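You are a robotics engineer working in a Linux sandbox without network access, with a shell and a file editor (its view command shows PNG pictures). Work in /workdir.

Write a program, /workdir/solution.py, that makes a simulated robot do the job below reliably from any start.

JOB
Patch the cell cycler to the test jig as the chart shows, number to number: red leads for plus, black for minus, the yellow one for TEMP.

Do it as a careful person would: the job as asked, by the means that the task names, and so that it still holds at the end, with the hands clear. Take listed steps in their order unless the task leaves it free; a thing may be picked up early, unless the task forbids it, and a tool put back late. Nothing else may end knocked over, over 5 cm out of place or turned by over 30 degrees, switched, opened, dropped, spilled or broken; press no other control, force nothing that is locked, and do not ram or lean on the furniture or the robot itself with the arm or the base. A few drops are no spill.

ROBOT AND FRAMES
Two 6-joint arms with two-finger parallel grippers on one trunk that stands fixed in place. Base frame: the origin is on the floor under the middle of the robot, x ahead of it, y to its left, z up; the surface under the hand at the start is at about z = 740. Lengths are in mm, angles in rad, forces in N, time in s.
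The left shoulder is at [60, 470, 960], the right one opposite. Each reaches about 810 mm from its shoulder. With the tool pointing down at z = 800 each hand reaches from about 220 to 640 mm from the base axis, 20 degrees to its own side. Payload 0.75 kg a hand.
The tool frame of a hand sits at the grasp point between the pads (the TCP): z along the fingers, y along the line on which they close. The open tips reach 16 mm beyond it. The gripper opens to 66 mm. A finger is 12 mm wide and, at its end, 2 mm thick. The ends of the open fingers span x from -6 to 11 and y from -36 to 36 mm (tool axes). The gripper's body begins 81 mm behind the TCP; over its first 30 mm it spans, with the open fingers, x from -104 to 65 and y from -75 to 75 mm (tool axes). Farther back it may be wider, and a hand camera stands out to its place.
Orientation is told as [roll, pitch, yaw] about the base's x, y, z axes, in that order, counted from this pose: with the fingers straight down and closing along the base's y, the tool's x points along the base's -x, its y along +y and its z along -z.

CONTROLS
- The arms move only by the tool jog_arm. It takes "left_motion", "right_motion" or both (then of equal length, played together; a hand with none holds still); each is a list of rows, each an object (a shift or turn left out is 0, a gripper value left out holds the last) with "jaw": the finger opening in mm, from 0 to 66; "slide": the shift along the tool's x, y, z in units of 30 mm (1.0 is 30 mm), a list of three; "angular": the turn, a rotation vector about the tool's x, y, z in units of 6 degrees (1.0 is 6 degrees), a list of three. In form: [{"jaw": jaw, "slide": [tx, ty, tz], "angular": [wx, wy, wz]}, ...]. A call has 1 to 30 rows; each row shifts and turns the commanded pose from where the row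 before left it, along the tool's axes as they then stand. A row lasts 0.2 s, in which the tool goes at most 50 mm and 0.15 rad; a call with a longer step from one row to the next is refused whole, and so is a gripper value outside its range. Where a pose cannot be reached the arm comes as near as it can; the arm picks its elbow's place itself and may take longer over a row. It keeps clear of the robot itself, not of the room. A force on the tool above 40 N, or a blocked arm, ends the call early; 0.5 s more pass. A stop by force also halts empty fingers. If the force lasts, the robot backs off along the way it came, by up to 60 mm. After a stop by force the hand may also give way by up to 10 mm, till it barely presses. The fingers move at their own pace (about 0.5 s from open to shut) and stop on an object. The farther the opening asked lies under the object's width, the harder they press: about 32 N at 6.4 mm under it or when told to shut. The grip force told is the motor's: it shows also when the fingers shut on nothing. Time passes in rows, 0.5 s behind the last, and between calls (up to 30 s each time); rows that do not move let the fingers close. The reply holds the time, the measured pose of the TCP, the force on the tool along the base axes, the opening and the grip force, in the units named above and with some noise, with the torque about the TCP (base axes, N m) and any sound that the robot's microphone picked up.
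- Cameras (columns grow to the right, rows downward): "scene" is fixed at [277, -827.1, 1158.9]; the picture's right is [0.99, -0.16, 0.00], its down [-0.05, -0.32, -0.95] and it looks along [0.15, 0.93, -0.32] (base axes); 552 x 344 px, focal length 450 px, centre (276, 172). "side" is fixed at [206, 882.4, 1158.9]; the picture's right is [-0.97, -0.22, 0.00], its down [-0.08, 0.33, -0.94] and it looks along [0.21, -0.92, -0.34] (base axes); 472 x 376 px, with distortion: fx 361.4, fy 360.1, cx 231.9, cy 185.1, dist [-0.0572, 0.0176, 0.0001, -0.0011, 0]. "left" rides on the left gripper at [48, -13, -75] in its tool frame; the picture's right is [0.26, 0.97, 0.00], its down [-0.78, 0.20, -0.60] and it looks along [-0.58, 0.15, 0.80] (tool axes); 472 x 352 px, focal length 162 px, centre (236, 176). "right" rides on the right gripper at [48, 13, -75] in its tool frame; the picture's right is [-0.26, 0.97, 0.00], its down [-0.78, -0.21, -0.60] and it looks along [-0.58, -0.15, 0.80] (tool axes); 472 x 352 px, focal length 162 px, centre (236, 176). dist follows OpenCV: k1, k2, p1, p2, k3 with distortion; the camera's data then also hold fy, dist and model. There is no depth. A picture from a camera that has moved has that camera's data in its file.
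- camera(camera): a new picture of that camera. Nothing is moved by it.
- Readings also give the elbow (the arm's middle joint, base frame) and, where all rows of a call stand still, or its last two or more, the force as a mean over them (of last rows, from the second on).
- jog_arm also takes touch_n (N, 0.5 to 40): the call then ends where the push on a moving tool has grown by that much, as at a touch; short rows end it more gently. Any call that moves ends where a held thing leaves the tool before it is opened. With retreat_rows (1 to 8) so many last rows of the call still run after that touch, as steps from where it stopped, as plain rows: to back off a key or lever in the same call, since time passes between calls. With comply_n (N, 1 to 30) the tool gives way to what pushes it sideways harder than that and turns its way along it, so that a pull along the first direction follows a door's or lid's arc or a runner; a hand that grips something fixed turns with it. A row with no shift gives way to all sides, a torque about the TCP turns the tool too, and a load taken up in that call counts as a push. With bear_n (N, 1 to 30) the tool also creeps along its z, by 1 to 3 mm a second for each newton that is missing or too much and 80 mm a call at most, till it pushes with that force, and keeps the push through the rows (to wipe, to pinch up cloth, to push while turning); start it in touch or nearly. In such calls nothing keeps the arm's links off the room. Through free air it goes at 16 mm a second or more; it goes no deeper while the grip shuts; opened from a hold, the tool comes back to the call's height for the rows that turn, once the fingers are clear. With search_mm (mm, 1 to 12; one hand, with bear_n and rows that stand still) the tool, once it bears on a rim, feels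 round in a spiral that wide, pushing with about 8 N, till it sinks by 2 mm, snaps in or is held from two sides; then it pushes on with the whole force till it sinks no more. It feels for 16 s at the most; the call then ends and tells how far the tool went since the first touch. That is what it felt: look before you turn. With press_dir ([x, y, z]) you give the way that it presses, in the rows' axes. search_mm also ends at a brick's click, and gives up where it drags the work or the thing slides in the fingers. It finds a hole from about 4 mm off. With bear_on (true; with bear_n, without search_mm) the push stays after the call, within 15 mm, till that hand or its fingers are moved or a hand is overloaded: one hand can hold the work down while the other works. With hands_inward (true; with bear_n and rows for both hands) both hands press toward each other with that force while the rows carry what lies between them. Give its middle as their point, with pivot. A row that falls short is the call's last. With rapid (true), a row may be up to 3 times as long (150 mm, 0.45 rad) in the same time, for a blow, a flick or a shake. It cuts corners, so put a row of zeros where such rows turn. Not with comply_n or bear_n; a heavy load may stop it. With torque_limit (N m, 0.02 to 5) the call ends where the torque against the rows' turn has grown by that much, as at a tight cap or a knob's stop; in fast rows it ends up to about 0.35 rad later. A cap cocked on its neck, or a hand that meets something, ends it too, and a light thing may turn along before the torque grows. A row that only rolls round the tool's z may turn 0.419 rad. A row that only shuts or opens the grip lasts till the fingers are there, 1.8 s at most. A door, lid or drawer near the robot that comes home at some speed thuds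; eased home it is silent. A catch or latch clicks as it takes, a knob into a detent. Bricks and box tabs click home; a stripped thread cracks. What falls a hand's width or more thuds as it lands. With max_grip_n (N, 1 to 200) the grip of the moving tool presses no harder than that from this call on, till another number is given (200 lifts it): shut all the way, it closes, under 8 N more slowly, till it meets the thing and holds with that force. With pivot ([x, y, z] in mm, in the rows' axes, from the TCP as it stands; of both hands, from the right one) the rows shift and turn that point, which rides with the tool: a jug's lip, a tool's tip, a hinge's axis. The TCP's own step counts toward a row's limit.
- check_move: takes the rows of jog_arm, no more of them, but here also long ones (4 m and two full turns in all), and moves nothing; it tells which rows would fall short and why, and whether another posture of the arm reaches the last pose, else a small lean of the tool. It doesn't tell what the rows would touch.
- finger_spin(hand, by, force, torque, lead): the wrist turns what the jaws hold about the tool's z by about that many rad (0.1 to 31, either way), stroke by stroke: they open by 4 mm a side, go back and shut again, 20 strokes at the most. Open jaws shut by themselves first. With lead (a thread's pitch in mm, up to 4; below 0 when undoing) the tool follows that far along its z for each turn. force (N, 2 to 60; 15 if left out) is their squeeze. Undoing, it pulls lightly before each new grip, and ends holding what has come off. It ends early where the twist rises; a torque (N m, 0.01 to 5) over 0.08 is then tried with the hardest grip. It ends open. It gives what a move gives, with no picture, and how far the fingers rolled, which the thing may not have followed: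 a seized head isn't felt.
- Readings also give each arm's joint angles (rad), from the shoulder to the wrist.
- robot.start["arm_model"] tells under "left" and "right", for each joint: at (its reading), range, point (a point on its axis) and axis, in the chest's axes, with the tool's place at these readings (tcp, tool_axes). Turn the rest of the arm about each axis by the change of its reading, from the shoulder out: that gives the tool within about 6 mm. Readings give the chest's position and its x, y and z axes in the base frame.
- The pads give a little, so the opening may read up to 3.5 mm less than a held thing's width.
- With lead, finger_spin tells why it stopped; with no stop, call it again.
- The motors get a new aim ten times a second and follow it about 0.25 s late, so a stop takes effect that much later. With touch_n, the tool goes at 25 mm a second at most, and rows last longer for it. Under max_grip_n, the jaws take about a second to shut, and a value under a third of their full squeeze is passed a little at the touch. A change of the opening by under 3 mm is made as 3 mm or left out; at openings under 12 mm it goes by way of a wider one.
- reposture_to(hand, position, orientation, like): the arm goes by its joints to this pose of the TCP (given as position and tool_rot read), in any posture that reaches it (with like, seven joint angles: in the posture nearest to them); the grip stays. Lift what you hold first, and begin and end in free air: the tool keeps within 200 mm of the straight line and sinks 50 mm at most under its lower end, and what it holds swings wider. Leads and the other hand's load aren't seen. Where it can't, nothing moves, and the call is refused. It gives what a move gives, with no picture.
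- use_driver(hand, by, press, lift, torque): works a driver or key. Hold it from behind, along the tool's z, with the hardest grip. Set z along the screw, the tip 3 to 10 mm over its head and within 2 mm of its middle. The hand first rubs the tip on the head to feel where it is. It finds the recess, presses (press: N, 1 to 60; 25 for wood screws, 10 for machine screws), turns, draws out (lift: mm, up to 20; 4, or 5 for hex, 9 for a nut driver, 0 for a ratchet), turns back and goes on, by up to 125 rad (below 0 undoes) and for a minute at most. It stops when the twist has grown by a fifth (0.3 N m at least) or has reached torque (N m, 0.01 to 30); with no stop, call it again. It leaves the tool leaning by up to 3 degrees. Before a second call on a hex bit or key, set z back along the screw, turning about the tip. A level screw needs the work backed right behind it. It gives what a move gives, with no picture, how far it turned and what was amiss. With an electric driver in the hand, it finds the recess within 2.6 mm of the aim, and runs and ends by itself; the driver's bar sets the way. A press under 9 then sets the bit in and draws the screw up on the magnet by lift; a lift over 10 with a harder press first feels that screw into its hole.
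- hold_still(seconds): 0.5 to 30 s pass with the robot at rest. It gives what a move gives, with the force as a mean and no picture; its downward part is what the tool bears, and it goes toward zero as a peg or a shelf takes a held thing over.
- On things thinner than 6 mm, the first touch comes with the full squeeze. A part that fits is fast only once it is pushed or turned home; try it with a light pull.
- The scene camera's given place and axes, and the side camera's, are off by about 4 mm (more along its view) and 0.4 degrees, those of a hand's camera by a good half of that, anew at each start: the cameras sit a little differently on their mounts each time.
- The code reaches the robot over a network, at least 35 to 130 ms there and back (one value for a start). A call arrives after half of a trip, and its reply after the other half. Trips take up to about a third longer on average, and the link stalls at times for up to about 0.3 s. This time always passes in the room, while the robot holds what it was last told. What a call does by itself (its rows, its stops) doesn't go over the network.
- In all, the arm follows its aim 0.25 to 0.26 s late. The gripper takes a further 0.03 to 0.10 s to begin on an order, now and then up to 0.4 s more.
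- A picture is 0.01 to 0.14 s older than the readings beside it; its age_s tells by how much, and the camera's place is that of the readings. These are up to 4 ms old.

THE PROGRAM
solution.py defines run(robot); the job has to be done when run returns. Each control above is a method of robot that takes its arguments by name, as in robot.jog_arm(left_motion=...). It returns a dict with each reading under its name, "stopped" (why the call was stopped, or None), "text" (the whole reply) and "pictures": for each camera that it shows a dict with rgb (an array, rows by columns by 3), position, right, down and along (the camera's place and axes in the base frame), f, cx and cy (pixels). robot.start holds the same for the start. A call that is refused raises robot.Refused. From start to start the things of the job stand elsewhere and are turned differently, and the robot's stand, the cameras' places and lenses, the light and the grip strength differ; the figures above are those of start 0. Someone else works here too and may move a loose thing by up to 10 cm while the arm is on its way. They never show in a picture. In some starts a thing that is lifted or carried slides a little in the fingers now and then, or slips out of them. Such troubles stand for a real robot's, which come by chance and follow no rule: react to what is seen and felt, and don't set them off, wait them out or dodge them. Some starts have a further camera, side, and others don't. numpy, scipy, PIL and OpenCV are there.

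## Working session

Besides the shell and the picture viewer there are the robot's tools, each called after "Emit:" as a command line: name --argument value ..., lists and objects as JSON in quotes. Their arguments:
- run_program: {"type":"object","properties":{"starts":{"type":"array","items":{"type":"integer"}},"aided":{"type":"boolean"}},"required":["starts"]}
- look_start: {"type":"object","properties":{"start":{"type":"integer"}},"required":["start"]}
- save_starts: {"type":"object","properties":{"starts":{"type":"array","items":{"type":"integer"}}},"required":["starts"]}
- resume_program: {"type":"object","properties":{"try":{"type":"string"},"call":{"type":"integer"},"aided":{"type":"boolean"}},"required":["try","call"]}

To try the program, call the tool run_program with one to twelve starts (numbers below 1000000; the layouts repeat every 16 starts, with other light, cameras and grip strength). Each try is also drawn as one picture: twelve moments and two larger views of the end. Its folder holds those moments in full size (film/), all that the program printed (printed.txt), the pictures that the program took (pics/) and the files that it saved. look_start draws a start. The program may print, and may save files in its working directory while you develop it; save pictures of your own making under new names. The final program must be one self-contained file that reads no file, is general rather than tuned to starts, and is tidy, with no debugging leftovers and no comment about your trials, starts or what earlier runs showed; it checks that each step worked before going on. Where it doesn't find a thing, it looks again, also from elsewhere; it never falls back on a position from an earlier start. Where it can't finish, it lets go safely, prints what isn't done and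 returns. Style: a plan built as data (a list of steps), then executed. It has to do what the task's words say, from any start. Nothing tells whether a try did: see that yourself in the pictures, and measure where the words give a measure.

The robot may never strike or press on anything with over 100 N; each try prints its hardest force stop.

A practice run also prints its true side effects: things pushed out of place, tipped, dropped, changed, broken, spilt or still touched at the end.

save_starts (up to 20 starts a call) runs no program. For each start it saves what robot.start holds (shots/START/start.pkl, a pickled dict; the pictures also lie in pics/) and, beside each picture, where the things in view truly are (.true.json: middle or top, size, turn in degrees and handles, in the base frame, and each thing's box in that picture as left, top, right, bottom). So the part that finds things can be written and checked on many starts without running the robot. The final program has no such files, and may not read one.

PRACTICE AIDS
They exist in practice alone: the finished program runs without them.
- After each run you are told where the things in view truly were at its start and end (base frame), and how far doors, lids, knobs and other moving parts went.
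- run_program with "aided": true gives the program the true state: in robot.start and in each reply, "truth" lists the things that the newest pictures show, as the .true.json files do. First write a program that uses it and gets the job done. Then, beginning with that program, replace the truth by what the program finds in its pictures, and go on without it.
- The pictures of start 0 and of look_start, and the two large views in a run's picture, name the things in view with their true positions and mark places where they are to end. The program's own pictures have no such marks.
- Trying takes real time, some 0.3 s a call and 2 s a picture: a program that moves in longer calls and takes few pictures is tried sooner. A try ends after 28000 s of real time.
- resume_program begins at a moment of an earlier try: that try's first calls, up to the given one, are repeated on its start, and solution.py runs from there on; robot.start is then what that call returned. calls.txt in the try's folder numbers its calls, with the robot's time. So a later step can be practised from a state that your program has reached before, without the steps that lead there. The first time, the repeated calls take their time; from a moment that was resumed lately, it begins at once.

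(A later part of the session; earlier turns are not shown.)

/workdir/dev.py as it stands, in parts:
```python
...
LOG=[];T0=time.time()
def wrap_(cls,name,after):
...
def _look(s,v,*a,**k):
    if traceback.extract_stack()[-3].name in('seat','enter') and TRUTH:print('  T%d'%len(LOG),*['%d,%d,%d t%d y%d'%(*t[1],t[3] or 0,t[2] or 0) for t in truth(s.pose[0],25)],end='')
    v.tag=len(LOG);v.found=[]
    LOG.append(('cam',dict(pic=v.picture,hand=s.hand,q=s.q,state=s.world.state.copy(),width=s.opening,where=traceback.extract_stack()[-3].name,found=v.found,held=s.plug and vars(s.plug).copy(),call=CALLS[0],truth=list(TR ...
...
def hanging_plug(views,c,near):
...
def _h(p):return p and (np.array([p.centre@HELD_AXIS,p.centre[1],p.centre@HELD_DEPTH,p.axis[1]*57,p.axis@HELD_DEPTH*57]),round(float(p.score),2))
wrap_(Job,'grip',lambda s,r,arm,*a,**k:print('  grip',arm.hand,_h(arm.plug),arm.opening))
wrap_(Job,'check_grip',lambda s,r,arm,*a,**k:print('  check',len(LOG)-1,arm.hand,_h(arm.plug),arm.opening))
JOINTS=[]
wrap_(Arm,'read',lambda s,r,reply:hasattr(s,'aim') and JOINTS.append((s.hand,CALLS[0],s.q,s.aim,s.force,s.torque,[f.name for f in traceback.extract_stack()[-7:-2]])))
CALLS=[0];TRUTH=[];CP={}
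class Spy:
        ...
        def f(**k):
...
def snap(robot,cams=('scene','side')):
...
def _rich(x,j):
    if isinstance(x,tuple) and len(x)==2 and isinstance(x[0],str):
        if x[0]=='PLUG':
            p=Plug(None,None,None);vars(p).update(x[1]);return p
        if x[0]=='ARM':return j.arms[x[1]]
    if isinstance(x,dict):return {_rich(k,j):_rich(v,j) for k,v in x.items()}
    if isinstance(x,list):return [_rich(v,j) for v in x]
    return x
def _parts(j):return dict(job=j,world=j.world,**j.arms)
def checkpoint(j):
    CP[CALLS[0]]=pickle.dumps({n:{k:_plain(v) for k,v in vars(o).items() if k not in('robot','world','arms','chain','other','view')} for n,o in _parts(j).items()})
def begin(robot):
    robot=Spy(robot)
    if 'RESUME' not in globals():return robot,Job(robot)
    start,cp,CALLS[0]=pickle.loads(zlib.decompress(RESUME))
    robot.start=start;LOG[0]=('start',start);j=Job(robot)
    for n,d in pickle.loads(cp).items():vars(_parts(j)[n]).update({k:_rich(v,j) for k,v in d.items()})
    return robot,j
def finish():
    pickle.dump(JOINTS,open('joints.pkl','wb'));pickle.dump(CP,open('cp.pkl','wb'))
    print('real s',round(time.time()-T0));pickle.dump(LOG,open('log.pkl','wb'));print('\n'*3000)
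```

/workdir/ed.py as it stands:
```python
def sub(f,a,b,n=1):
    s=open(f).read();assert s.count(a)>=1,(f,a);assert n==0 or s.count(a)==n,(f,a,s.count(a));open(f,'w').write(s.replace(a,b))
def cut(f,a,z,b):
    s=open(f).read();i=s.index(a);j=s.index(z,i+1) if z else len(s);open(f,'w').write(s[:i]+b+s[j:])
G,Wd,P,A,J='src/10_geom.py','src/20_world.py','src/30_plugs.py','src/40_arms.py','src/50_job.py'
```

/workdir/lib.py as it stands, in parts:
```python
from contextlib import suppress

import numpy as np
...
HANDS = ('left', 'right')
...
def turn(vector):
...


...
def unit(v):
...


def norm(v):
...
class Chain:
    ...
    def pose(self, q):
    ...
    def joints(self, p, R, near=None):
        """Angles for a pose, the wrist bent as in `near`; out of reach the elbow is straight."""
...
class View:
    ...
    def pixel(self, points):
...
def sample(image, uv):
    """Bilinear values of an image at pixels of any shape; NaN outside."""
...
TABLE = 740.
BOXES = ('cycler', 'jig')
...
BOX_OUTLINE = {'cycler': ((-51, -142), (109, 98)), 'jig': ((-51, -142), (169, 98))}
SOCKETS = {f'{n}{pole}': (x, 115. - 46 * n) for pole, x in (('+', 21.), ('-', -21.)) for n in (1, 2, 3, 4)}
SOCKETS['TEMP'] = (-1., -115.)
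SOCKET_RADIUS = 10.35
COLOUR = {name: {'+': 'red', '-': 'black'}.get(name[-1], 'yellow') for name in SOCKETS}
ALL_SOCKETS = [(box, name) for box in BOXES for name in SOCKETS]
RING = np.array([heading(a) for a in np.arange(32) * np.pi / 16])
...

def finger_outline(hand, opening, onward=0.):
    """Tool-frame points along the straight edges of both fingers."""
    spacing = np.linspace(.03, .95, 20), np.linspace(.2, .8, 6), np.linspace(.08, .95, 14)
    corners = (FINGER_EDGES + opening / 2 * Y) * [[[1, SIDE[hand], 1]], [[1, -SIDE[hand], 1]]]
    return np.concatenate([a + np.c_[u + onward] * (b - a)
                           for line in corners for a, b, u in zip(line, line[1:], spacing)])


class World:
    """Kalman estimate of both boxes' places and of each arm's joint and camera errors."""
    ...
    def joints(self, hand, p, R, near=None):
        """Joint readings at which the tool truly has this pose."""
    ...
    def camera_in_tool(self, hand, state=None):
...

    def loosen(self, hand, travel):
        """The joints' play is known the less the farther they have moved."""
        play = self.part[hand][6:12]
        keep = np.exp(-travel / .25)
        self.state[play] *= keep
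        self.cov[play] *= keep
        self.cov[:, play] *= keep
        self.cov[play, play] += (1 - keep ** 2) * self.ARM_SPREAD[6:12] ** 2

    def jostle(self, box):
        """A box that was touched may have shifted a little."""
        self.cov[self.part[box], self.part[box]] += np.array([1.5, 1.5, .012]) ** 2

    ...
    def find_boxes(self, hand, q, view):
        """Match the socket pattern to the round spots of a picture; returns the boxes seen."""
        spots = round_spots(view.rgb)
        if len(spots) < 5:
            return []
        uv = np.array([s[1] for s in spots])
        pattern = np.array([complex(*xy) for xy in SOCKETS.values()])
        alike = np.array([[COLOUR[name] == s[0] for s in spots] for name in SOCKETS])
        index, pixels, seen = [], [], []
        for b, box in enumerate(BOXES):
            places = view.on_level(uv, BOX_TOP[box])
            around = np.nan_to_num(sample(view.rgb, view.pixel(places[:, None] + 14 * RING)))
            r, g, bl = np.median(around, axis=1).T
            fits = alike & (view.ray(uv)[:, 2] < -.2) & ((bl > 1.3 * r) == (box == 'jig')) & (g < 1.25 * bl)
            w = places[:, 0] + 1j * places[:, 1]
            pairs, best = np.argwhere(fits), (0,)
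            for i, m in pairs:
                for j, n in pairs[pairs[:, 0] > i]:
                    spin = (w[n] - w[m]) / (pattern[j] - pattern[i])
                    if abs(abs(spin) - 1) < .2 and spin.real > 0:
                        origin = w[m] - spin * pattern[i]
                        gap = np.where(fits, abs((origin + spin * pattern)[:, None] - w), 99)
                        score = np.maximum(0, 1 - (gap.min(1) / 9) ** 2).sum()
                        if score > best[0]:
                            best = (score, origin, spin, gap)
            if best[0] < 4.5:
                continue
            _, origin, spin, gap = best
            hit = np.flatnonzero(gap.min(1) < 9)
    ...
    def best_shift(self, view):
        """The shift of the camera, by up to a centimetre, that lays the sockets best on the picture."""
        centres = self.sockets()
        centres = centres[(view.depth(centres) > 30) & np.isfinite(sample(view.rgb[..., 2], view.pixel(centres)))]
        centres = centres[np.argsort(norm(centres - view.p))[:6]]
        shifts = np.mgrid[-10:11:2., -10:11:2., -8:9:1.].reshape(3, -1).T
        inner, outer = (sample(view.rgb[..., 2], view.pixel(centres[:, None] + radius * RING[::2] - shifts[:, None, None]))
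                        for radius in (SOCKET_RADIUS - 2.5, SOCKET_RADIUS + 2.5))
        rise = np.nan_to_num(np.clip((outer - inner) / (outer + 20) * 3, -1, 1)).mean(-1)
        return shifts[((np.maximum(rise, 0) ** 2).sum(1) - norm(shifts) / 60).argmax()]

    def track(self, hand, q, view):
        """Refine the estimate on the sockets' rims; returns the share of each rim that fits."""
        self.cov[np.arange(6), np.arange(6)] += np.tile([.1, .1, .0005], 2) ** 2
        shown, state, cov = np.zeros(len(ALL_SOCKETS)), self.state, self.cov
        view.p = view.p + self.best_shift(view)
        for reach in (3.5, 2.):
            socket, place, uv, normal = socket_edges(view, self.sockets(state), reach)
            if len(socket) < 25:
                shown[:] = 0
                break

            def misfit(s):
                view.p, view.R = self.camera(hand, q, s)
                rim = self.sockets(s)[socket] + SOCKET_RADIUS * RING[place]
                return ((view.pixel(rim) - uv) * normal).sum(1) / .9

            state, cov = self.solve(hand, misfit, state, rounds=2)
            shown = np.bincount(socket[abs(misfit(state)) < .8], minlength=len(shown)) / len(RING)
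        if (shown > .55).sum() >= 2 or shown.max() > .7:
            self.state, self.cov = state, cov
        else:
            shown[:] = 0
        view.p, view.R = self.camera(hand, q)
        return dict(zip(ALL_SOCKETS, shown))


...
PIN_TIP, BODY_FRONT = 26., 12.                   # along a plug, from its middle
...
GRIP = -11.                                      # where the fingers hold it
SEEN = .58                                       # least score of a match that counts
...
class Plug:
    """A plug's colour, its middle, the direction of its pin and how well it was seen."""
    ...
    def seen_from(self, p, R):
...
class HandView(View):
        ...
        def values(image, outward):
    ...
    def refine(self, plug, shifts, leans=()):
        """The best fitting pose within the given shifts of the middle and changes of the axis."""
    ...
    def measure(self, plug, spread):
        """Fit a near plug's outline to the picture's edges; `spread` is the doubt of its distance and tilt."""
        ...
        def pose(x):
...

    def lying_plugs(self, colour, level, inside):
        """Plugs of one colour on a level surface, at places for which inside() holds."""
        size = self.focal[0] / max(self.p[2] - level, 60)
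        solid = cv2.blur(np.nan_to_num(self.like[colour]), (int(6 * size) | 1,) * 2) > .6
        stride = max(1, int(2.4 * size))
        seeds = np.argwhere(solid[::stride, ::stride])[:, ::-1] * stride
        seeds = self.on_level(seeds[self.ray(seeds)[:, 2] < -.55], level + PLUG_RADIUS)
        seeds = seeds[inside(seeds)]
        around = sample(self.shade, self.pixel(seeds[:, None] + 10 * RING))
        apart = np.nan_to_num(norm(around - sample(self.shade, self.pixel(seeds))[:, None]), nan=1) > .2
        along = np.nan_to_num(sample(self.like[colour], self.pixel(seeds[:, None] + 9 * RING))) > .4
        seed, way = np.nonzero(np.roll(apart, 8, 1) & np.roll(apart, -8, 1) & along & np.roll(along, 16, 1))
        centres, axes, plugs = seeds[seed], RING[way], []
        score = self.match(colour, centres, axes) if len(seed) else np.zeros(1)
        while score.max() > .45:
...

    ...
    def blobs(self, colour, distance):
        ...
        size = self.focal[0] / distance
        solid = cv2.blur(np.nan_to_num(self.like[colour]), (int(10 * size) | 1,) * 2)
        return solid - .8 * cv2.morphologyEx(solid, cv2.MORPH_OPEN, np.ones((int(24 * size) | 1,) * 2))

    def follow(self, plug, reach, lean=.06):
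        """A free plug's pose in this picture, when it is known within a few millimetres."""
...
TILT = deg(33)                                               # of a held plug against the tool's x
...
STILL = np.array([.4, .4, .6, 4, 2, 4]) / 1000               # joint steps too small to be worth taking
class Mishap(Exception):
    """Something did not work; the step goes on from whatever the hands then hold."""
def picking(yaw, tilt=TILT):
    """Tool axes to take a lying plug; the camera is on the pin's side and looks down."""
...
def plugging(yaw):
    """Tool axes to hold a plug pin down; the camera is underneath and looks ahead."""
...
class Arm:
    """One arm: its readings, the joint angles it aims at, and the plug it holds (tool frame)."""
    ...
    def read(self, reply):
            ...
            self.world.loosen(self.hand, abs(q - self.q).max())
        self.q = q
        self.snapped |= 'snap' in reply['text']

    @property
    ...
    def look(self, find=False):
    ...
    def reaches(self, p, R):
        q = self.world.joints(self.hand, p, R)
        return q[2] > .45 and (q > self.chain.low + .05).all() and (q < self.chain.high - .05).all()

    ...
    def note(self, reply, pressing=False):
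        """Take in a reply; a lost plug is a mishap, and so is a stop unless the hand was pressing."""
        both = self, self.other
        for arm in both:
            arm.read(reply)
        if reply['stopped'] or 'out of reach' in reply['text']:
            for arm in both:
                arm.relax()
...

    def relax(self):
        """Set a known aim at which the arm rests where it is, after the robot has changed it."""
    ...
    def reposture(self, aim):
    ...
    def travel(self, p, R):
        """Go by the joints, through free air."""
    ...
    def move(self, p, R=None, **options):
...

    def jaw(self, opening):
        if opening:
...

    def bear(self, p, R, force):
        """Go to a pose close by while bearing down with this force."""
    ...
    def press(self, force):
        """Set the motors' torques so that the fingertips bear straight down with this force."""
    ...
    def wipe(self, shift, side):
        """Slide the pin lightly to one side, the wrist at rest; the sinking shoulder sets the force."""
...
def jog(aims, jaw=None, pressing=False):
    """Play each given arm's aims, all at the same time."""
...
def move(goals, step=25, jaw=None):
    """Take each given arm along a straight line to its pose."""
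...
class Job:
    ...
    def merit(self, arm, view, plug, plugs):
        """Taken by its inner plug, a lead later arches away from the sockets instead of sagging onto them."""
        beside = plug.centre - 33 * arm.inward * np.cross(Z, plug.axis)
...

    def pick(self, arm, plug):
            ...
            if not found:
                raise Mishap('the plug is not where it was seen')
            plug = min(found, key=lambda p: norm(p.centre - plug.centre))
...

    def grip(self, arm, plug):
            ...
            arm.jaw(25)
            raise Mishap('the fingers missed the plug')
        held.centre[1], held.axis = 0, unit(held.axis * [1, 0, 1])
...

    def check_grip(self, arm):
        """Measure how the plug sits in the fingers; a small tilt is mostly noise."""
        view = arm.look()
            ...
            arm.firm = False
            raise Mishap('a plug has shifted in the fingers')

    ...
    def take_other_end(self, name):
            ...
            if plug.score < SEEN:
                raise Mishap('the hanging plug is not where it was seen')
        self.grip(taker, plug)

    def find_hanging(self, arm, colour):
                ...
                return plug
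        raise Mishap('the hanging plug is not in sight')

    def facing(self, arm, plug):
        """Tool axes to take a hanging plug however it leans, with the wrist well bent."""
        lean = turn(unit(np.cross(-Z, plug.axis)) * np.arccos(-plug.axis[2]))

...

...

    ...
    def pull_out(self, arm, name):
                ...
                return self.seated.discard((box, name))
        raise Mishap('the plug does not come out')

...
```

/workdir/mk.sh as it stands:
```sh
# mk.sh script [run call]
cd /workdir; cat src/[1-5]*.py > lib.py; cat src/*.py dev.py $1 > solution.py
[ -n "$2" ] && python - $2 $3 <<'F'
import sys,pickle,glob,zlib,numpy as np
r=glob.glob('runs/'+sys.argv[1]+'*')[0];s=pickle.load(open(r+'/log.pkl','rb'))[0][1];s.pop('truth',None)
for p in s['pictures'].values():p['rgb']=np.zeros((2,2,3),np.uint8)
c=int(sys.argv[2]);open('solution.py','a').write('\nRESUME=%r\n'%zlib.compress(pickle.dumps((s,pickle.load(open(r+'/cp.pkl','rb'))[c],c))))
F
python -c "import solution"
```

```bash
cd /workdir && cat > e1.py <<'E'
from ed import *
sub(G,"from contextlib import suppress\n","from collections import Counter\nfrom contextlib import suppress\n")
# world
sub(Wd,'''def finger_outline(''','''def rim_contrast(view, centres):
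    """How clearly the picture shows a socket round each of these points (0 to 1)."""
    inner, outer = (sample(view.rgb[..., 2], view.pixel(centres[..., None, :] + radius * RING[::2]))
                    for radius in (SOCKET_RADIUS - 2.5, SOCKET_RADIUS + 2.5))
    return np.maximum(np.nan_to_num(np.clip((outer - inner) / (outer + 20) * 3, -1, 1)).mean(-1), 0) ** 2


def finger_outline(''')
cut(Wd,"        inner, outer = (sample(view.rgb[..., 2], view.pixel(centres[:, None] + radius","    def track",'''        return shifts[(rim_contrast(view, centres - shifts[:, None]).sum(1) - norm(shifts) / 60).argmax()]

    def search_box(self, box, view):
        """Take a box to stand where its sockets show best, within a hand's width of its last place."""
        part = self.part[box]
        rims = rim_contrast(view, self.box(box)[0] + np.mgrid[-240:241:2., -240:241:2., :1].T[0])
        changes = np.mgrid[-110:111:2.5, -110:111:2.5, -.6:.6:.025].reshape(3, -1).T
        places = np.c_[changes @ [1, 1j, 0]] + np.c_[np.exp(1j * (self.state[part[2]] + changes[:, 2]))] * PATTERN
        self.state[part] += changes[sample(rims, np.dstack([places.real, places.imag]) / 2 + 120).sum(1).argmax()]
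        self.jostle(box, 3)

''')
sub(Wd,"        pattern = np.array([complex(*xy) for xy in SOCKETS.values()])\n","")
sub(Wd,"pattern[j] - pattern[i]","PATTERN[j] - PATTERN[i]");sub(Wd,"spin * pattern","spin * PATTERN",0)
sub(Wd,"SOCKET_RADIUS = 10.35\n","PATTERN = np.array([complex(*xy) for xy in SOCKETS.values()])\nSOCKET_RADIUS = 10.35\n")
sub(Wd,"def jostle(self, box):","def jostle(self, box, amount=1):")
sub(Wd,"+= np.array([1.5, 1.5, .012]) ** 2","+= (amount * np.array([1.5, 1.5, .012])) ** 2")
sub(Wd,'''    def loosen(''','''    def beside_boxes(self, points):
        """Which points lie clear of both boxes, seen from above."""
        clear = np.ones(len(points), bool)
        for box, (low, high) in BOX_OUTLINE.items():
            p, R = self.box(box)
            local = (points - p) @ R[:, :2]
            clear &= ~((local > low) & (local < high)).all(1)
        return clear

    def on_table(self, points):
        return (points[:, 0] > 190) & (points[:, 1] < 360) & self.beside_boxes(points)

    def loosen(''')
# plugs
sub(P,'''        solid = cv2.blur(np.nan_to_num(self.like[colour]), (int(6 * size) | 1,) * 2) > .6
''','''        like = self.without_glints(colour, size)
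        solid = cv2.blur(like, (int(6 * size) | 1,) * 2) > .6
''')
sub(P,"along = np.nan_to_num(sample(self.like[colour], self.pixel(seeds[:, None] + 9 * RING))) > .4","along = sample(like, self.pixel(seeds[:, None] + 9 * RING)) > .4")
sub(P,"solid = cv2.blur(np.nan_to_num(self.like[colour]), (int(10 * size) | 1,) * 2)","solid = cv2.blur(self.without_glints(colour, size), (int(10 * size) | 1,) * 2)")
sub(P,'''    def lying_plugs(''','''    def without_glints(self, colour, size):
        """A colour's map with narrow gaps closed; `size` is in pixels a millimetre."""
        return cv2.morphologyEx(np.nan_to_num(self.like[colour]), cv2.MORPH_CLOSE, np.ones((int(5 * size) | 1,) * 2))

    def lying_plugs(''')
# arms
sub(A,'''        self.q = q
        self.snapped |= 'snap' in reply['text']
''','''        self.q = q
''')
sub(A,'''        both = self, self.other
''','''        both = self, self.other
        self.snapped |= 'snap' in reply['text']
''')
sub(A,'''        if reply['stopped'] or 'out of reach' in reply['text']:
''','''        if reply['stopped'] or 'out of reach' in reply['text'] or any(norm(arm.q - arm.aim) > .25 for arm in both):
''')
sub(A,"(q > self.chain.low + .05).all() and (q < self.chain.high - .05).all()","(q > self.chain.low + .1).all() and (q < self.chain.high - .1).all()")
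sub(A,'''    def jaw(self''','''    def settle(self, p, R):
        """Close in on a pose nearby, learning from each miss how far the joints lag here."""
        goal = self.world.joints(self.hand, p, R, self.q)
        lag = self.lag(goal)
        for _ in range(4):
            if norm(p - self.pose[0]) < 1.5:
                break
            way, moves = ((goal < self.q).astype(int), np.arange(6)), abs(goal - self.q) > 2 * STILL
            aim = np.where(moves, goal - lag[way], self.aim)
            jog({self: [self.aim + u * (aim - self.aim) for u in (.5, .85, 1)]})
            lag[way] += moves * (self.q - goal)

    def jaw(self''')
E
python e1.py && cat > src/50_job.py <<'E'
# ---------------------------------------------------------------- the steps

HELD_AXIS = np.array([np.cos(TILT), 0, np.sin(TILT)])
HELD_DEPTH = np.cross(HELD_AXIS, Y)
HELD_CENTRE = -GRIP * HELD_AXIS + 3.5 * HELD_DEPTH
HANDOVER = np.array([350., 10., 935.])       # where the free plug of a raised lead hangs
SEATED = 11.5                                # height of a seated plug's middle over its socket
LOOKOUTS = [('left', 335, 200), ('right', 335, -110), ('left', 260, 130), ('right', 260, -170),
            ('left', 390, 270), ('right', 390, -220)]
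HANDOVER_VIEWS = [(.1, .1), (.75, .3), (.45, .7), (-.2, .5), (1.1, .6)]     # yaw and dip of the hand
PUSHES = [(0, (16, 21)), (0, (21, 25)), (2.5, (18, 23)), (-2.5, (18, 23)), (1, (22, 27)), (-1.5, (22, 27))]


class Job:
    """The left hand serves the cycler and the right one the jig; each step takes the sockets' name."""

    def __init__(self, robot):
        self.world = World(robot.start)
        self.arms = left, right = [Arm(robot, self.world, hand) for hand in HANDS]
        left.other, right.other = right, left
        self.box = dict(zip(self.arms, BOXES))
        self.seated, self.tried = set(), []

    @property
    def holders(self):
        return [arm for arm in self.arms if arm.plug]

    def parked(self, arm):
        return np.array([330, 40 - 290 * arm.inward, 930]), plugging(0)

    def abreast(self, arm):
        return np.array([400, 40 - 130 * arm.inward, 900]), plugging(.3 * arm.inward)

    def aloft(self, arm):
        return HANDOVER + [-10, -35 * arm.inward, 330], plugging(.5 * arm.inward)

    def over(self, arm, name, offset):
        """The tool's pose that has the held plug upright and its tip at this offset from a socket."""
        socket = self.world.socket(self.box[arm], name)
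        x, y, _ = socket - arm.chain.shoulder
        R = plugging(np.arctan2(y, x) - .4 * arm.inward) @ turn(np.clip(np.cross(arm.plug.axis, HELD_AXIS), -.1, .1))
        return socket + offset - R @ arm.plug.at(PIN_TIP), R

    def offset(self, arm, name):
        return arm.tip - self.world.socket(self.box[arm], name)

    def shown(self, view, box):
        """How many sockets of a box a picture shows where they are expected."""
        return sum(view.rims[box, name] > .4 for name in SOCKETS)

    # ---- finding the boxes

    def survey(self, _):
        """Find both boxes, and calibrate each arm on their sockets from several sides."""
        for arm in self.arms:
            arm.note(arm.reposture(arm.q))
            arm.move([330, -300 * arm.inward, 1000], jaw=66)
        for arm, y in zip(self.arms, (170, -100)):
            seen = 0
            for x, inward, z, yaw, tilt in ((490, 50, 920, .2, TILT), (470, -40, 880, -.5, TILT - .15),
                                            (480, 110, 880, .4, TILT), (470, 0, 980, 0, TILT),
                                            (520, -70, 940, -.2, TILT - .3), (420, 0, 920, 0, TILT)):
                if seen < 3 or self.box[arm] not in self.world.found:
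                    arm.travel([x, y + inward * arm.inward, z], picking(yaw * arm.inward, tilt))
                    view = arm.look(find=True)
                    seen += any(self.shown(view, box) > 3 for box in BOXES)
            arm.travel(*self.parked(arm))
            if not seen or self.box[arm] not in self.world.found:
                raise Mishap(f'the {self.box[arm]} is not in sight')

    def sight_boxes(self):
        """Look from above for boxes that are no longer where they were."""
        for back, aside in ((110, 0), (170, 50), (70, -50)):
            move({arm: (self.world.box(box)[0] + [-back, aside, 150], plugging(.3 * arm.inward) @ turn(.6 * Y))
                  for arm, box in self.box.items()})
            for arm, box in self.box.items():
                state, cov = self.world.state.copy(), self.world.cov.copy()
                self.world.search_box(box, arm.look())
                if self.shown(arm.look(), box) < 5:
                    self.world.state, self.world.cov = state, cov
                    break
            else:
                return
        raise Mishap(f'the {box} is not in sight')

    # ---- taking a lead by one plug

    def take_lead(self, name):
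        if self.holders:
            return
        for hand, x, y in LOOKOUTS:
            arm = self.arms[HANDS.index(hand)]
            arm.travel([x, y, 880], picking(0))
            arm.jaw(66)
            plugs = arm.look().lying_plugs(COLOUR[name], TABLE, self.world.on_table)
            ways = [(plug, askew) for plug in plugs for askew in (0, .12, -.12, .24, -.24)
                    if self.can_pick(arm, plug, askew)]
            if ways:
                return self.pick(arm, *max(ways, key=lambda way: self.merit(arm, way[0], plugs) - abs(way[1])))
            arm.travel(*self.parked(arm))
        raise Mishap(f'no {COLOUR[name]} lead is in sight')

    def can_pick(self, arm, plug, askew):
        under_hand = plug.centre + [[-60, 0, 0], [-130, 50, 0], [-130, -50, 0]] @ turn(plug.yaw * Z).T
        return (plug.centre[1] * arm.inward < 70 and self.world.beside_boxes(under_hand).all()
                and all(arm.reaches(plug.at(GRIP) + z * Z, picking(plug.yaw + askew)) for z in (5, 130)))

    def merit(self, arm, plug, plugs):
        """Taken by its inner plug, a lead later arches away from the sockets instead of sagging onto them."""
        beside = plug.centre - 33 * arm.inward * np.cross(Z, plug.axis)
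        inner = any(norm(other.centre - beside) < 20 for other in plugs)
        misses = sum(norm(plug.centre - place) < 12 for place in self.tried)
        return plug.score + .5 * inner - .4 * misses - .001 * abs(plug.centre[1] - 40)

    def pick(self, arm, plug, askew):
        def above(height):
            return plug.at(GRIP) + (9.4 + height) * Z, picking(plug.yaw + askew)

        self.tried.append(plug.centre)
        if norm(self.world.joints(arm.hand, *above(55)) - arm.q) > 2:
            arm.travel(*above(200))
        for height, radius in ((55, 25), (15, 8)):
            arm.move(*above(height), jaw=23)
            found = arm.look().lying_plugs(plug.colour, TABLE, lambda p: norm(p - plug.centre) < radius)
            if not found:
                raise Mishap('the plug is not where it was seen')
            plug = min(found, key=lambda p: norm(p.centre - plug.centre))
        for height in (3, .5, -2, -4.5, -7):
            arm.move(*above(height))
            if arm.force[2] > 6:
                break
        arm.press(-2)
        self.grip(arm, plug)
        arm.plug.centre += (8.3 - arm.plug.centre @ HELD_DEPTH) * HELD_DEPTH
        p = arm.pose[0]
        arm.move(p + 120 * Z)
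        arm.travel([380, .5 * p[1] - 60 * arm.inward, 1150], picking(.5 * arm.inward, .8))

    def grip(self, arm, plug):
        held = plug.seen_from(*arm.pose)
        arm.jaw(0)
        if not 8.5 < arm.opening < 13:
            arm.jaw(25)
            raise Mishap('the fingers missed the plug')
        held.centre[1], held.axis = 0, unit(held.axis * [1, 0, 1])
        arm.plug, arm.firm = held, True

    def check_grip(self, arm):
        """Measure how the plug sits in the fingers; a small tilt is mostly noise."""
        view = arm.look()
        view.p, view.R = self.world.camera_in_tool(arm.hand)
        plug = view.measure(view.refine(arm.plug, [4 * arm.plug.axis, 3 * Y], .03 * Y), (1.5, .1))
        tilt = plug.axis @ HELD_DEPTH
        axis = unit(plug.axis - tilt / (1 + (tilt / .08) ** 2) * HELD_DEPTH)
        arm.plug = Plug(plug.colour, plug.at(GRIP) - GRIP * axis, axis, plug.score)
        if arm.opening < 8.5 or plug.score < .4 or abs(tilt) > .3 or not 5 < plug.centre @ HELD_AXIS < 18:
            arm.firm = False
            raise Mishap('a plug has shifted in the fingers')
        return view

    # ---- taking its other plug as it hangs

    def take_other_end(self, name):
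        if len(self.holders) == 2:
            return
        holder = self.holders[0]
        taker = holder.other
        holder.travel(*self.aloft(holder))
        plug = self.find_hanging(taker, COLOUR[name])
        R = self.facing(taker, plug)
        for back, reach in ((25, 8), (1, 5)):
            taker.move(plug.centre - R @ (HELD_CENTRE + back * HELD_DEPTH), R, jaw=44, step=15)
            view = taker.look()
            plug = view.measure(view.follow(plug, reach), (4, .03))
            if plug.score < SEEN:
                raise Mishap('the hanging plug is not where it was seen')
        taker.settle(plug.centre - R @ HELD_CENTRE, R)
        self.grip(taker, plug)

    def find_hanging(self, arm, colour):
        views, best = [], Plug(colour, HANDOVER, -Z)
        for yaw, dip in HANDOVER_VIEWS:
            R = plugging(yaw * arm.inward) @ turn(dip * Y)
            arm.move(HANDOVER - R @ (HELD_CENTRE + 55 * HELD_DEPTH), R, jaw=66)
            views.append(arm.look())
            best = max([best] + [hanging_plug([view, views[-1]], colour, HANDOVER) for view in views[:-1]],
                       key=lambda plug: plug.score)
            if best.score > .75:
                break
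        if best.score < SEEN:
            raise Mishap('the hanging plug is not in sight')
        return best

    def facing(self, arm, plug):
        """Tool axes to take a hanging plug however it leans, with the wrist well bent."""
        lean = turn(unit(np.cross(-Z, plug.axis)) * np.arccos(-plug.axis[2]))

        def strain(yaw):
            R = lean @ plugging(yaw * arm.inward)
            bend = self.world.joints(arm.hand, plug.centre, R)[4]
            return abs(yaw - .4) + 4 * max(0, .5 - bend) + 9 * (not arm.reaches(plug.centre, R))

        return lean @ plugging(min(np.arange(-.4, 1, .1), key=strain) * arm.inward)

    def regrip(self, name):
        """Let a plug that sits badly hang from the other hand, and take it anew."""
        for arm in self.arms:
            if not arm.firm:
                move({arm.other: self.aloft(arm.other),
                      arm: (HANDOVER + [0, -10 * arm.inward, 45], plugging(.4 * arm.inward))})
                arm.jaw(66)
                self.take_other_end(name)

    # ---- plugging in

    def carry(self, name):
        """Bring both plugs over their sockets, above the leads that are already in."""
        def bring(*offsets):
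            move({arm: self.over(arm, name, offset) for arm, offset in zip(self.arms, offsets)})

        bring([-110, 0, 70], [-130, 0, 95])
        if min(self.shown(self.check_grip(arm), box) for arm, box in self.box.items()) < 2:
            self.sight_boxes()
        bring([-15, 0, 60], [-15, 0, 85])
        bring([-12, 0, 11], [-12, 0, 11])

    def plug_in(self, name):
        for _ in range(3):
            loose = [arm for arm, box in self.box.items() if (box, name) not in self.seated]
            for arm in loose:
                self.enter(arm, name)
            if all([self.seat(arm, name) for arm in loose[::-1]]):
                return
        for arm in loose:
            arm.firm = (self.box[arm], name) in self.seated
        raise Mishap('a plug does not go home')

    def enter(self, arm, name):
        arm.snapped = False
        for span in (3, 4.5, 6):
            self.check_grip(arm)
            if self.sweep(arm, name, span):
                return
            self.draw_back(arm, name)
        arm.firm = False
        raise Mishap(f'the pin did not find the hole in the {self.box[arm]}')

    def draw_back(self, arm, name):
        arm.move(arm.pose[0] + (10 - self.offset(arm, name)[2]) * Z, step=10)
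        arm.move(*self.over(arm, name, [-12, 0, 9]), step=10)
        self.world.jostle(self.box[arm])

    def depth(self, arm, name):
        """How deep the pin is in its socket, from a new picture."""
        self.world.jostle(self.box[arm])
        arm.look()
        return -self.offset(arm, name)[2]

    def sweep(self, arm, name, span):
        """Wipe the pin to and fro, a little farther ahead each time, and sink it where it catches."""
        ahead = unit(self.over(arm, name, 0)[1] @ HELD_DEPTH * [1, 1, 0])
        arm.move(*self.over(arm, name, 2 * Z - span * ahead), step=10)
        far, levels, catches = -span, [0.], 0
        for stroke in range(20):
            before = self.offset(arm, name)
            arm.wipe(far * ahead - before + min(before[2], 0) * Z, (-1) ** stroke)
            at, level = self.offset(arm, name), np.median(levels)
            slid = abs(np.cross(ahead, at - before)[2]) > 1.5
            if at[2] < level - (1.1 if slid else .6):
                far = at @ ahead - .7
                arm.bear(*self.over(arm, name, far * ahead + (at[2] - 2) * Z), 5 + catches)
                if self.depth(arm, name) + level > 2.7:
                    return True
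                catches += 1
            if slid:
                levels.append(at[2])
            far += 1
            if far > span + 1 or catches == 3:
                break
        return False

    def seat(self, arm, name):
        """Push the plug home till it snaps, from a little farther or nearer each time in case it
        stands aslant; if no snap was heard, try it with a light pull."""
        for shift, forces in PUSHES:
            at = self.offset(arm, name)
            if arm.snapped or not -16 < at[2] < -2 or norm(at[:2]) > 9:
                break
            p, R = self.over(arm, name, at[2] * Z)
            p += (PIN_TIP - GRIP) * (R @ arm.plug.axis) * [1, 1, 0]
            arm.bear(p + shift * R @ HELD_DEPTH, R, 9)
            for force in forces:
                if not arm.snapped:
                    arm.press(force)
            if not arm.snapped:
                self.depth(arm, name)
        arm.press(2)
        if not arm.snapped:
            arm.move(arm.pose[0] + 8 * Z)
            if self.depth(arm, name) < 11.5:
                self.draw_back(arm, name)
                return False
        self.seated.add((self.box[arm], name))
        return True

    def let_go(self, _):
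        for arm in self.arms:
            arm.plug = None
        jog({arm: [arm.aim] for arm in self.arms}, 26)
        for arm in self.arms:
            if arm.opening < 18:
                arm.jaw(30)
        move({arm: (arm.pose[0] - 50 * arm.pose[1][:, 2], arm.pose[1]) for arm in self.arms})
        move({arm: self.parked(arm) for arm in self.arms})

    # ---- after a mishap

    def recover(self, name):
        """Bring the hands back into free air with the plugs that they still hold."""
        for arm in self.arms:
            arm.relax()
            if not arm.plug:
                arm.jaw(max(26, min(arm.opening, 66)))
                p, R = arm.pose
                arm.move(p - 70 * R[:, 2])
                arm.travel(*self.parked(arm))
        for arm in self.holders:
            at = self.offset(arm, name)
            if norm(at[:2]) < 20 and at[2] < -2:
                self.pull_out(arm, name)
        if self.holders:
            move({arm: (np.maximum(arm.pose[0], [0, -999, 920]), arm.pose[1]) for arm in self.holders})
        if len(self.holders) == 2:
            move({arm: self.abreast(arm) for arm in self.arms})

    def pull_out(self, arm, name):
        for force in (12, 17, 21, 24, 27, 30) * 2:
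            arm.press(-force)
            if self.offset(arm, name)[2] > 0:
                return self.seated.discard((self.box[arm], name))
        raise Mishap('the plug does not come out')

    def put_down(self, _):
        """Lay a lead that could not be plugged in back on the table."""
        for arm in self.holders:
            arm.travel(*self.abreast(arm))
        if self.holders:
            move({arm: (np.array([370, 40 - 100 * arm.inward, TABLE + 48]), arm.pose[1]) for arm in self.holders})
            self.let_go(None)

    # ---- the last look

    def inspect(self, _):
        for arm, box in self.box.items():
            p, R = self.world.box(box)
            for aside in (-50, 30):
                arm.move(p + R @ [-100, aside, 110], plugging(.3 * arm.inward) @ turn(.6 * Y), jaw=66)
                arm.look()
            arm.move(*self.parked(arm))


E
cat > src/60_plan.py <<'E'
# ---------------------------------------------------------------- the plan

ORDER = ('1+', '2+', '3+', '4+', 'TEMP', '4-', '3-', '2-', '1-')     # far row first
LEAD_STEPS = (Job.take_lead, Job.take_other_end, Job.regrip, Job.carry, Job.plug_in, Job.let_go)
PLAN = ([(Job.survey, 'survey')] + [(step, name) for name in ORDER for step in LEAD_STEPS]
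        + [(Job.inspect, 'inspection')])
TRIES = 7


def remedy(job, name, mishaps):
    """The steps that take the place of a part of the plan in which something went wrong."""
    if mishaps > TRIES + 2:
        return []
    if all((box, name) in job.seated for box in BOXES):
        return [(Job.recover, name)]
    if mishaps >= TRIES:
        return [(Job.recover, name), (Job.put_down, name)]
    return [(Job.recover, name)] + [step for step in PLAN if step[1] == name]


def run(robot):
    job, steps, mishaps = Job(robot), list(PLAN), Counter()
    while steps:
        step, name = steps.pop(0)
        try:
            step(job, name)
        except (Mishap, robot.Refused, np.linalg.LinAlgError) as mishap:
            print(f'{name}: {mishap}')
            mishaps[name] += 1
            stuck = mishaps[name] > TRIES + 2 or mishaps['survey'] >= TRIES
            steps = remedy(job, name, mishaps[name]) + [s for s in steps if s[1] != name and not stuck]
    if job.holders:
        with suppress(Mishap, robot.Refused):
            job.let_go(None)
    missing = [f'{name} of the {box}' for box, name in ALL_SOCKETS if (box, name) not in job.seated]
    print('Not done: no plug in ' + ', '.join(missing) if missing else 'All nine leads are plugged in.')
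E
cat > e2.py <<'E'
from ed import *
D='dev.py'
sub(D,"in('seat','enter') and TRUTH","in('depth',) and TRUTH and traceback.extract_stack()[-4].name=='seat'")
sub(D,"def _parts(j):return dict(job=j,world=j.world,**j.arms)","def _parts(j):return dict(job=j,world=j.world,**dict(zip(HANDS,j.arms)))")
sub(D,"return j.arms[x[1]]","return j.arms[HANDS.index(x[1])]")
sub(D,"print('  check',len(LOG)-1,arm.hand,_h(arm.plug),arm.opening))","print('  check',len(LOG)-1,arm.hand,_h(arm.plug),arm.opening,'rims',s.shown(r,s.box[arm])))")
sub(D,"JOINTS=[]\n",'''JOINTS=[];CUR={}
def _at(arm):
    j,n=CUR['j'],CUR['n'];a=unit(j.over(arm,n,0)[1]@HELD_DEPTH*[1,1,0]);return np.array([a,np.cross(Z,a),Z])@j.offset(arm,n)
_sw=Job.sweep
def sweep(s,arm,*a):
    print('  wipe',arm.hand[0],end=' ');r=_sw(s,arm,*a);print('OK' if r else 'FAIL');return r
Job.sweep=sweep
_se=Job.seat
def seat_(s,arm,*a):
    print('  push',arm.hand[0],_at(arm),end=' ');r=_se(s,arm,*a);print(_at(arm),'snap' if arm.snapped else 'SILENT','OK' if r else 'FAIL');return r
Job.seat=seat_
wrap_(Arm,'wipe',lambda s,r,*a:print('%.0f,%.0f,%.0f'%tuple(_at(s)*[1,1,10]),end=' '))
wrap_(Job,'depth',lambda s,r,arm,n:print('=>',_at(arm),'F%.0f'%arm.force[2],end=' '))
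wrap_(Arm,'settle',lambda s,r,p,R:print('  settle',CALLS[0],p-s.pose[0]))
''')
cut(D,"def begin(robot)","def finish",'''_init=Job.__init__
def __init__(j,robot):
    if 'RESUME' in globals():
        start,cp,CALLS[0]=pickle.loads(zlib.decompress(RESUME));robot.start=start;LOG[0]=('start',start)
    _init(j,robot);CUR['j']=j
    if 'RESUME' in globals():
        for n,d in pickle.loads(cp).items():vars(_parts(j)[n]).update({k:_rich(v,j) for k,v in d.items()})
        CUR['skip']=j.at
Job.__init__=__init__
class Stop(Exception):pass
def traced(f):
    def g(j,name):
        if CUR.get('skip',(f.__name__,name))!=(f.__name__,name):return
        CUR.pop('skip',0);CUR['n']=name;j.at=(f.__name__,name)
        if j.at==globals().get('UNTIL'):raise Stop()
        print('==',name,f.__name__,CALLS[0],len(LOG));checkpoint(j)
        try:
            globals().get('HOOKS',{}).pop(j.at,lambda j:0)(j)
            f(j,name)
        except Mishap as e:
            print('\\nMISHAP',name,CALLS[0],len(LOG),end=' ');snap(j.arms[0].robot);CUR['fails']=CUR.get('fails',0)+1
            if CUR['fails']>globals().get('MAXFAIL',8):print(e);raise Stop()
            raise
    return g
PLAN=[(traced(f),n) for f,n in PLAN];Job.recover=traced(Job.recover);Job.put_down=traced(Job.put_down)
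_run=run
def run(robot):
    robot=Spy(robot)
    try:_run(robot)
    except Stop:print('STOP')
    except Exception:print(traceback.format_exc()[-900:])
    snap(robot);finish()
''')
E
python e2.py; echo "" > r1.py; sh mk.sh r1.py; cat > t15.py <<'E'
from dbg import *
import collections
n=0
for run in sorted(glob.glob('runs/029*'))[:3]:
  for v in views(run):
    o=v.o
    if o['where']=='take_lead' or (o['where']=='pick' and not o['found']):
        c=o['found'][0]['colour'] if o['found'] else 'black'
        P=v.lying_plugs(c,TABLE,v.W.on_table)
        print(run[-1],v.i,c,[(round(p['centre'][1]),round(100*p['score'])) for p in o['found']],[(round(p.centre[1]),round(100*p.score)) for p in P])
    if o['where']=='run' and o['hand']=='left' and n<12:
        n+=1
        for b in BOXES:
            s0=v.W.state.copy();v.W.state=s0.copy();v.W.state[v.W.part[b]]+=[41,-63,.21];t=time.time();v.W.search_box(b,v);print('   ',b,(v.W.state-s0)[v.W.part[b]],round(time.time()-t,1),end='');v.W.state=s0
        print()
E
python t15.py
```

```text
0 26 red [(-1, 111), (-33, 112), (168, 114), (201, 115), (337, 120), (304, 117)] [(-1, 111), (-33, 112), (168, 114), (201, 115), (337, 120), (304, 117)]
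    cycler [ 1.   -0.5   0.01] 0.4    jig [ 1.   -0.5   0.01] 0.2
0 92 red [(201, 114), (168, 113), (336, 118), (303, 116)] [(201, 114), (168, 113), (336, 118), (303, 116)]
    cycler [ 1.   -0.5   0.01] 0.2    jig [ 1.   -0.5   0.01] 0.2
0 176 red [(336, 119), (303, 117)] [(336, 119), (303, 117)]
    cycler [ 1.   -0.5   0.01] 0.2    jig [ 1.   -0.5   0.01] 0.2
0 244 black [] [(-70, 95), (-103, 93), (233, 92), (266, 92), (96, 87), (129, 92), (-112, 63)]
0 250 red [(-133, 115), (-166, 116)] [(-133, 115), (-166, 116)]
    cycler [ 1.   -0.5   0.01] 0.3    jig [ 1.   -0.5   0.01] 0.2
0 317 yellow [(63, 117), (28, 118)] [(63, 117), (28, 118)]
    cycler [ 1.   -0.5  -0.01] 0.2    jig [ 1.   -0.5   0.01] 0.2
    cycler [ 1.   -0.5   0.01] 0.2    jig [ 1.   -0.5   0.01] 0.2
0 442 black [(266, 96), (-70, 94), (-103, 95), (233, 91), (96, 93), (129, 88)] [(266, 96), (-70, 94), (-103, 95), (233, 91), (96, 93), (129, 88)]
    cycler [ 1.   -0.5   0.01] 0.3    jig [ 1.   -0.5   0.01] 0.2
0 510 black [(266, 100), (233, 93), (-70, 91), (-103, 89)] [(266, 100), (233, 93), (-70, 91), (-103, 89)]
    cycler [ 1.   -0.5   0.01] 0.2    jig [ 1.   -0.5  -0.01] 0.2
0 578 black [(-70, 94), (-103, 96)] [(-70, 94), (-103, 96)]
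0 584 black [(-228, 88), (-259, 90), (-101, 94), (-68, 91)] [(-228, 88), (-259, 90), (-101, 94), (-68, 91)]
    cycler [ 1.   -0.5   0.01] 0.2    jig [ 1.   -0.5   0.01] 0.2
    cycler [ 1.   -0.5   0.01] 0.3    jig [148.5  -13.     0.79] 0.2
    cycler [1.   2.   0.01] 0.2    jig [ 1.   -0.5  -0.01] 0.2
0 766 black [] []
0 772 black [(-228, 89), (-259, 93)] [(-228, 89), (-259, 93)]
0 774 black [] [(-228, 88)]
    cycler [ 1.   -0.5   0.01] 0.2    jig [-1.5  47.   -0.09] 0.2
1 26 red [(334, 118), (301, 115), (-33, 112), (1, 111), (200, 113), (167, 113), (-128, 92)] [(334, 118), (301, 115), (-33, 112), (1, 111), (200, 113), (167, 113), (-128, 92)]
1 94 red [(334, 115), (300, 114), (167, 114), (200, 115), (-130, 112)] [(334, 115), (300, 114), (167, 114), (200, 115), (-130, 112)]
1 161 red [(335, 117), (301, 114), (-130, 114)] [(335, 117), (301, 114), (-130, 114)]
1 231 red [(-131, 113)] [(-131, 113)]
1 237 red [(-161, 117), (-128, 116)] [(-161, 117), (-128, 116)]
1 306 yellow [(30, 115), (63, 117)] [(30, 115), (63, 117)]
1 373 black [(266, 97), (-98, 92), (-65, 89), (99, 92), (132, 85), (234, 94)] [(266, 97), (-98, 92), (-65, 89), (99, 92), (132, 85), (234, 94)]
1 547 black [(266, 98), (-65, 89), (-98, 92), (234, 93)] [(266, 98), (-65, 89), (-98, 92), (234, 93)]
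1 616 black [(-65, 91), (-97, 92)] [(-65, 91), (-97, 92)]
1 622 black [(-96, 96), (-63, 100), (-216, 103), (-247, 103)] [(-96, 96), (-63, 100), (-216, 103), (-247, 103)]
1 692 black [] []
1 698 black [(-216, 102), (-248, 103)] [(-216, 102), (-248, 103)]
2 26 red [(295, 111), (328, 111), (-36, 107), (-2, 108), (162, 104), (195, 107)] [(295, 111), (328, 111), (-36, 107), (-2, 108), (162, 104), (195, 107)]
2 96 red [(329, 112), (296, 109), (196, 107), (163, 106)] [(329, 112), (296, 109), (196, 107), (163, 106)]
2 163 red [(329, 111), (296, 109)] [(329, 111), (296, 109)]
2 232 black [] [(260, 86), (98, 83), (227, 84), (-102, 84), (130, 80), (-69, 81)]
2 238 red [(-164, 115), (-130, 116)] [(-164, 115), (-130, 116)]
2 333 yellow [(31, 111), (64, 109)] [(31, 111), (64, 109)]
2 406 black [(227, 83), (260, 84), (97, 82), (-101, 83), (130, 80), (-68, 77)] [(227, 83), (260, 84), (97, 82), (-101, 83), (130, 80), (-68, 77)]
2 505 black [(227, 85), (260, 85), (-101, 86), (-68, 80)] [(227, 85), (260, 85), (-101, 86), (-68, 80)]
2 602 black [(-100, 82), (-68, 78)] [(-100, 82), (-68, 78)]
2 608 black [(-258, 75), (-99, 99), (-66, 95), (-225, 73)] [(-258, 75), (-99, 99), (-66, 95), (-225, 73)]
2 683 black [] []
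2 689 black [(-259, 76), (-226, 73)] [(-259, 76), (-226, 73)]
```

```bash
cd /workdir && echo "UNTIL=('take_lead','3+')" > r1.py; sh mk.sh r1.py
```

```text
(no output)
```

Emit:
run_program --starts '[3,5]' --aided true

```text
start 3: the program ran to its end; ended at 279 s after 186 calls; force stops 0; side effects: none; picture: runs/030_start3/film.png
truly, at the start (base frame, mm): red lead middle [284.0, 322.0, 742.0]; red plug middle [398.0, 332.0, 746.0], turned 87.0 degrees; red plug middle [397.0, 299.0, 746.0], turned 87.0 degrees; black lead middle [282.0, 248.0, 742.0]; black plug middle [395.0, 269.0, 746.0], turned 92.0 degrees; black plug middle [396.0, 236.0, 746.0], turned 92.0 degrees; red lead middle [314.0, 188.0, 742.0]; red plug middle [428.0, 206.0, 746.0], turned 91.0 degrees; red plug middle [428.0, 174.0, 746.0], turned 91.0 degrees; black lead middle [308.0, 89.0, 744.0]; black plug middle [416.0, 135.0, 746.0], turned 106.0 degrees; black plug middle [418.0, 103.0, 746.0], turned 100.0 degrees; yellow lead middle [270.0, 39.0, 743.0]; yellow plug middle [379.0, 63.0, 746.0], turned 97.0 degrees; yellow plug middle [387.0, 31.0, 746.0], turned 90.0 degrees; red lead middle [268.0, -27.0, 742.0]
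truly, at the end (base frame, mm): red lead middle [284.0, 322.0, 742.0]; red plug middle [398.0, 332.0, 746.0], turned 87.0 degrees; red plug middle [397.0, 299.0, 746.0], turned 87.0 degrees; black lead middle [282.0, 248.0, 742.0]; black plug middle [395.0, 269.0, 746.0], turned 92.0 degrees; black plug middle [396.0, 236.0, 746.0], turned 92.0 degrees; red lead middle [607.0, 102.0, 854.0]; red plug middle [579.0, -30.0, 794.0], turned -45.0 degrees; red plug middle [552.0, 231.0, 819.0], turned -85.0 degrees; black lead middle [308.0, 89.0, 744.0]; black plug middle [416.0, 135.0, 746.0], turned 106.0 degrees; black plug middle [418.0, 103.0, 746.0], turned 100.0 degrees; yellow lead middle [270.0, 40.0, 743.0]; yellow plug middle [379.0, 63.0, 746.0], turned 96.0 degrees; yellow plug middle [387.0, 31.0, 746.0], turned 90.0 degrees; red lead middle [609.0, 150.0, 848.0]

start 5: the program ran to its end; ended at 262 s after 166 calls; force stops 0; side effects: none; picture: runs/030_start5/film.png
truly, at the start (base frame, mm): red lead middle [303.0, 323.0, 742.0]; red plug middle [417.0, 330.0, 746.0], turned 85.0 degrees; red plug middle [414.0, 297.0, 746.0], turned 85.0 degrees; black lead middle [312.0, 248.0, 742.0]; black plug middle [425.0, 264.0, 746.0], turned 90.0 degrees; black plug middle [425.0, 232.0, 746.0], turned 90.0 degrees; red lead middle [315.0, 179.0, 742.0]; red plug middle [428.0, 196.0, 746.0], turned 91.0 degrees; red plug middle [428.0, 164.0, 746.0], turned 91.0 degrees; black lead middle [314.0, 111.0, 742.0]; black plug middle [426.0, 132.0, 746.0], turned 92.0 degrees; black plug middle [428.0, 99.0, 746.0], turned 92.0 degrees; yellow lead middle [312.0, 50.0, 742.0]; yellow plug middle [425.0, 66.0, 746.0], turned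 90.0 degrees; yellow plug middle [425.0, 34.0, 746.0], turned 90.0 degrees; red lead middle [311.0, -9.0, 742.0]
truly, at the end (base frame, mm): red lead middle [303.0, 323.0, 742.0]; red plug middle [417.0, 330.0, 746.0], turned 85.0 degrees; red plug middle [414.0, 297.0, 746.0], turned 85.0 degrees; black lead middle [312.0, 248.0, 742.0]; black plug middle [425.0, 264.0, 746.0], turned 90.0 degrees; black plug middle [425.0, 232.0, 746.0], turned 90.0 degrees; red lead middle [611.0, 104.0, 858.0]; red plug middle [590.0, -28.0, 794.0], turned -49.0 degrees; red plug middle [552.0, 231.0, 819.0], turned -85.0 degrees; black lead middle [314.0, 111.0, 742.0]; black plug middle [426.0, 132.0, 746.0], turned 92.0 degrees; black plug middle [428.0, 99.0, 746.0], turned 92.0 degrees; yellow lead middle [312.0, 50.0, 742.0]; yellow plug middle [425.0, 67.0, 746.0], turned 90.0 degrees; yellow plug middle [425.0, 34.0, 746.0], turned 90.0 degrees; red lead middle [613.0, 152.0, 852.0]
```

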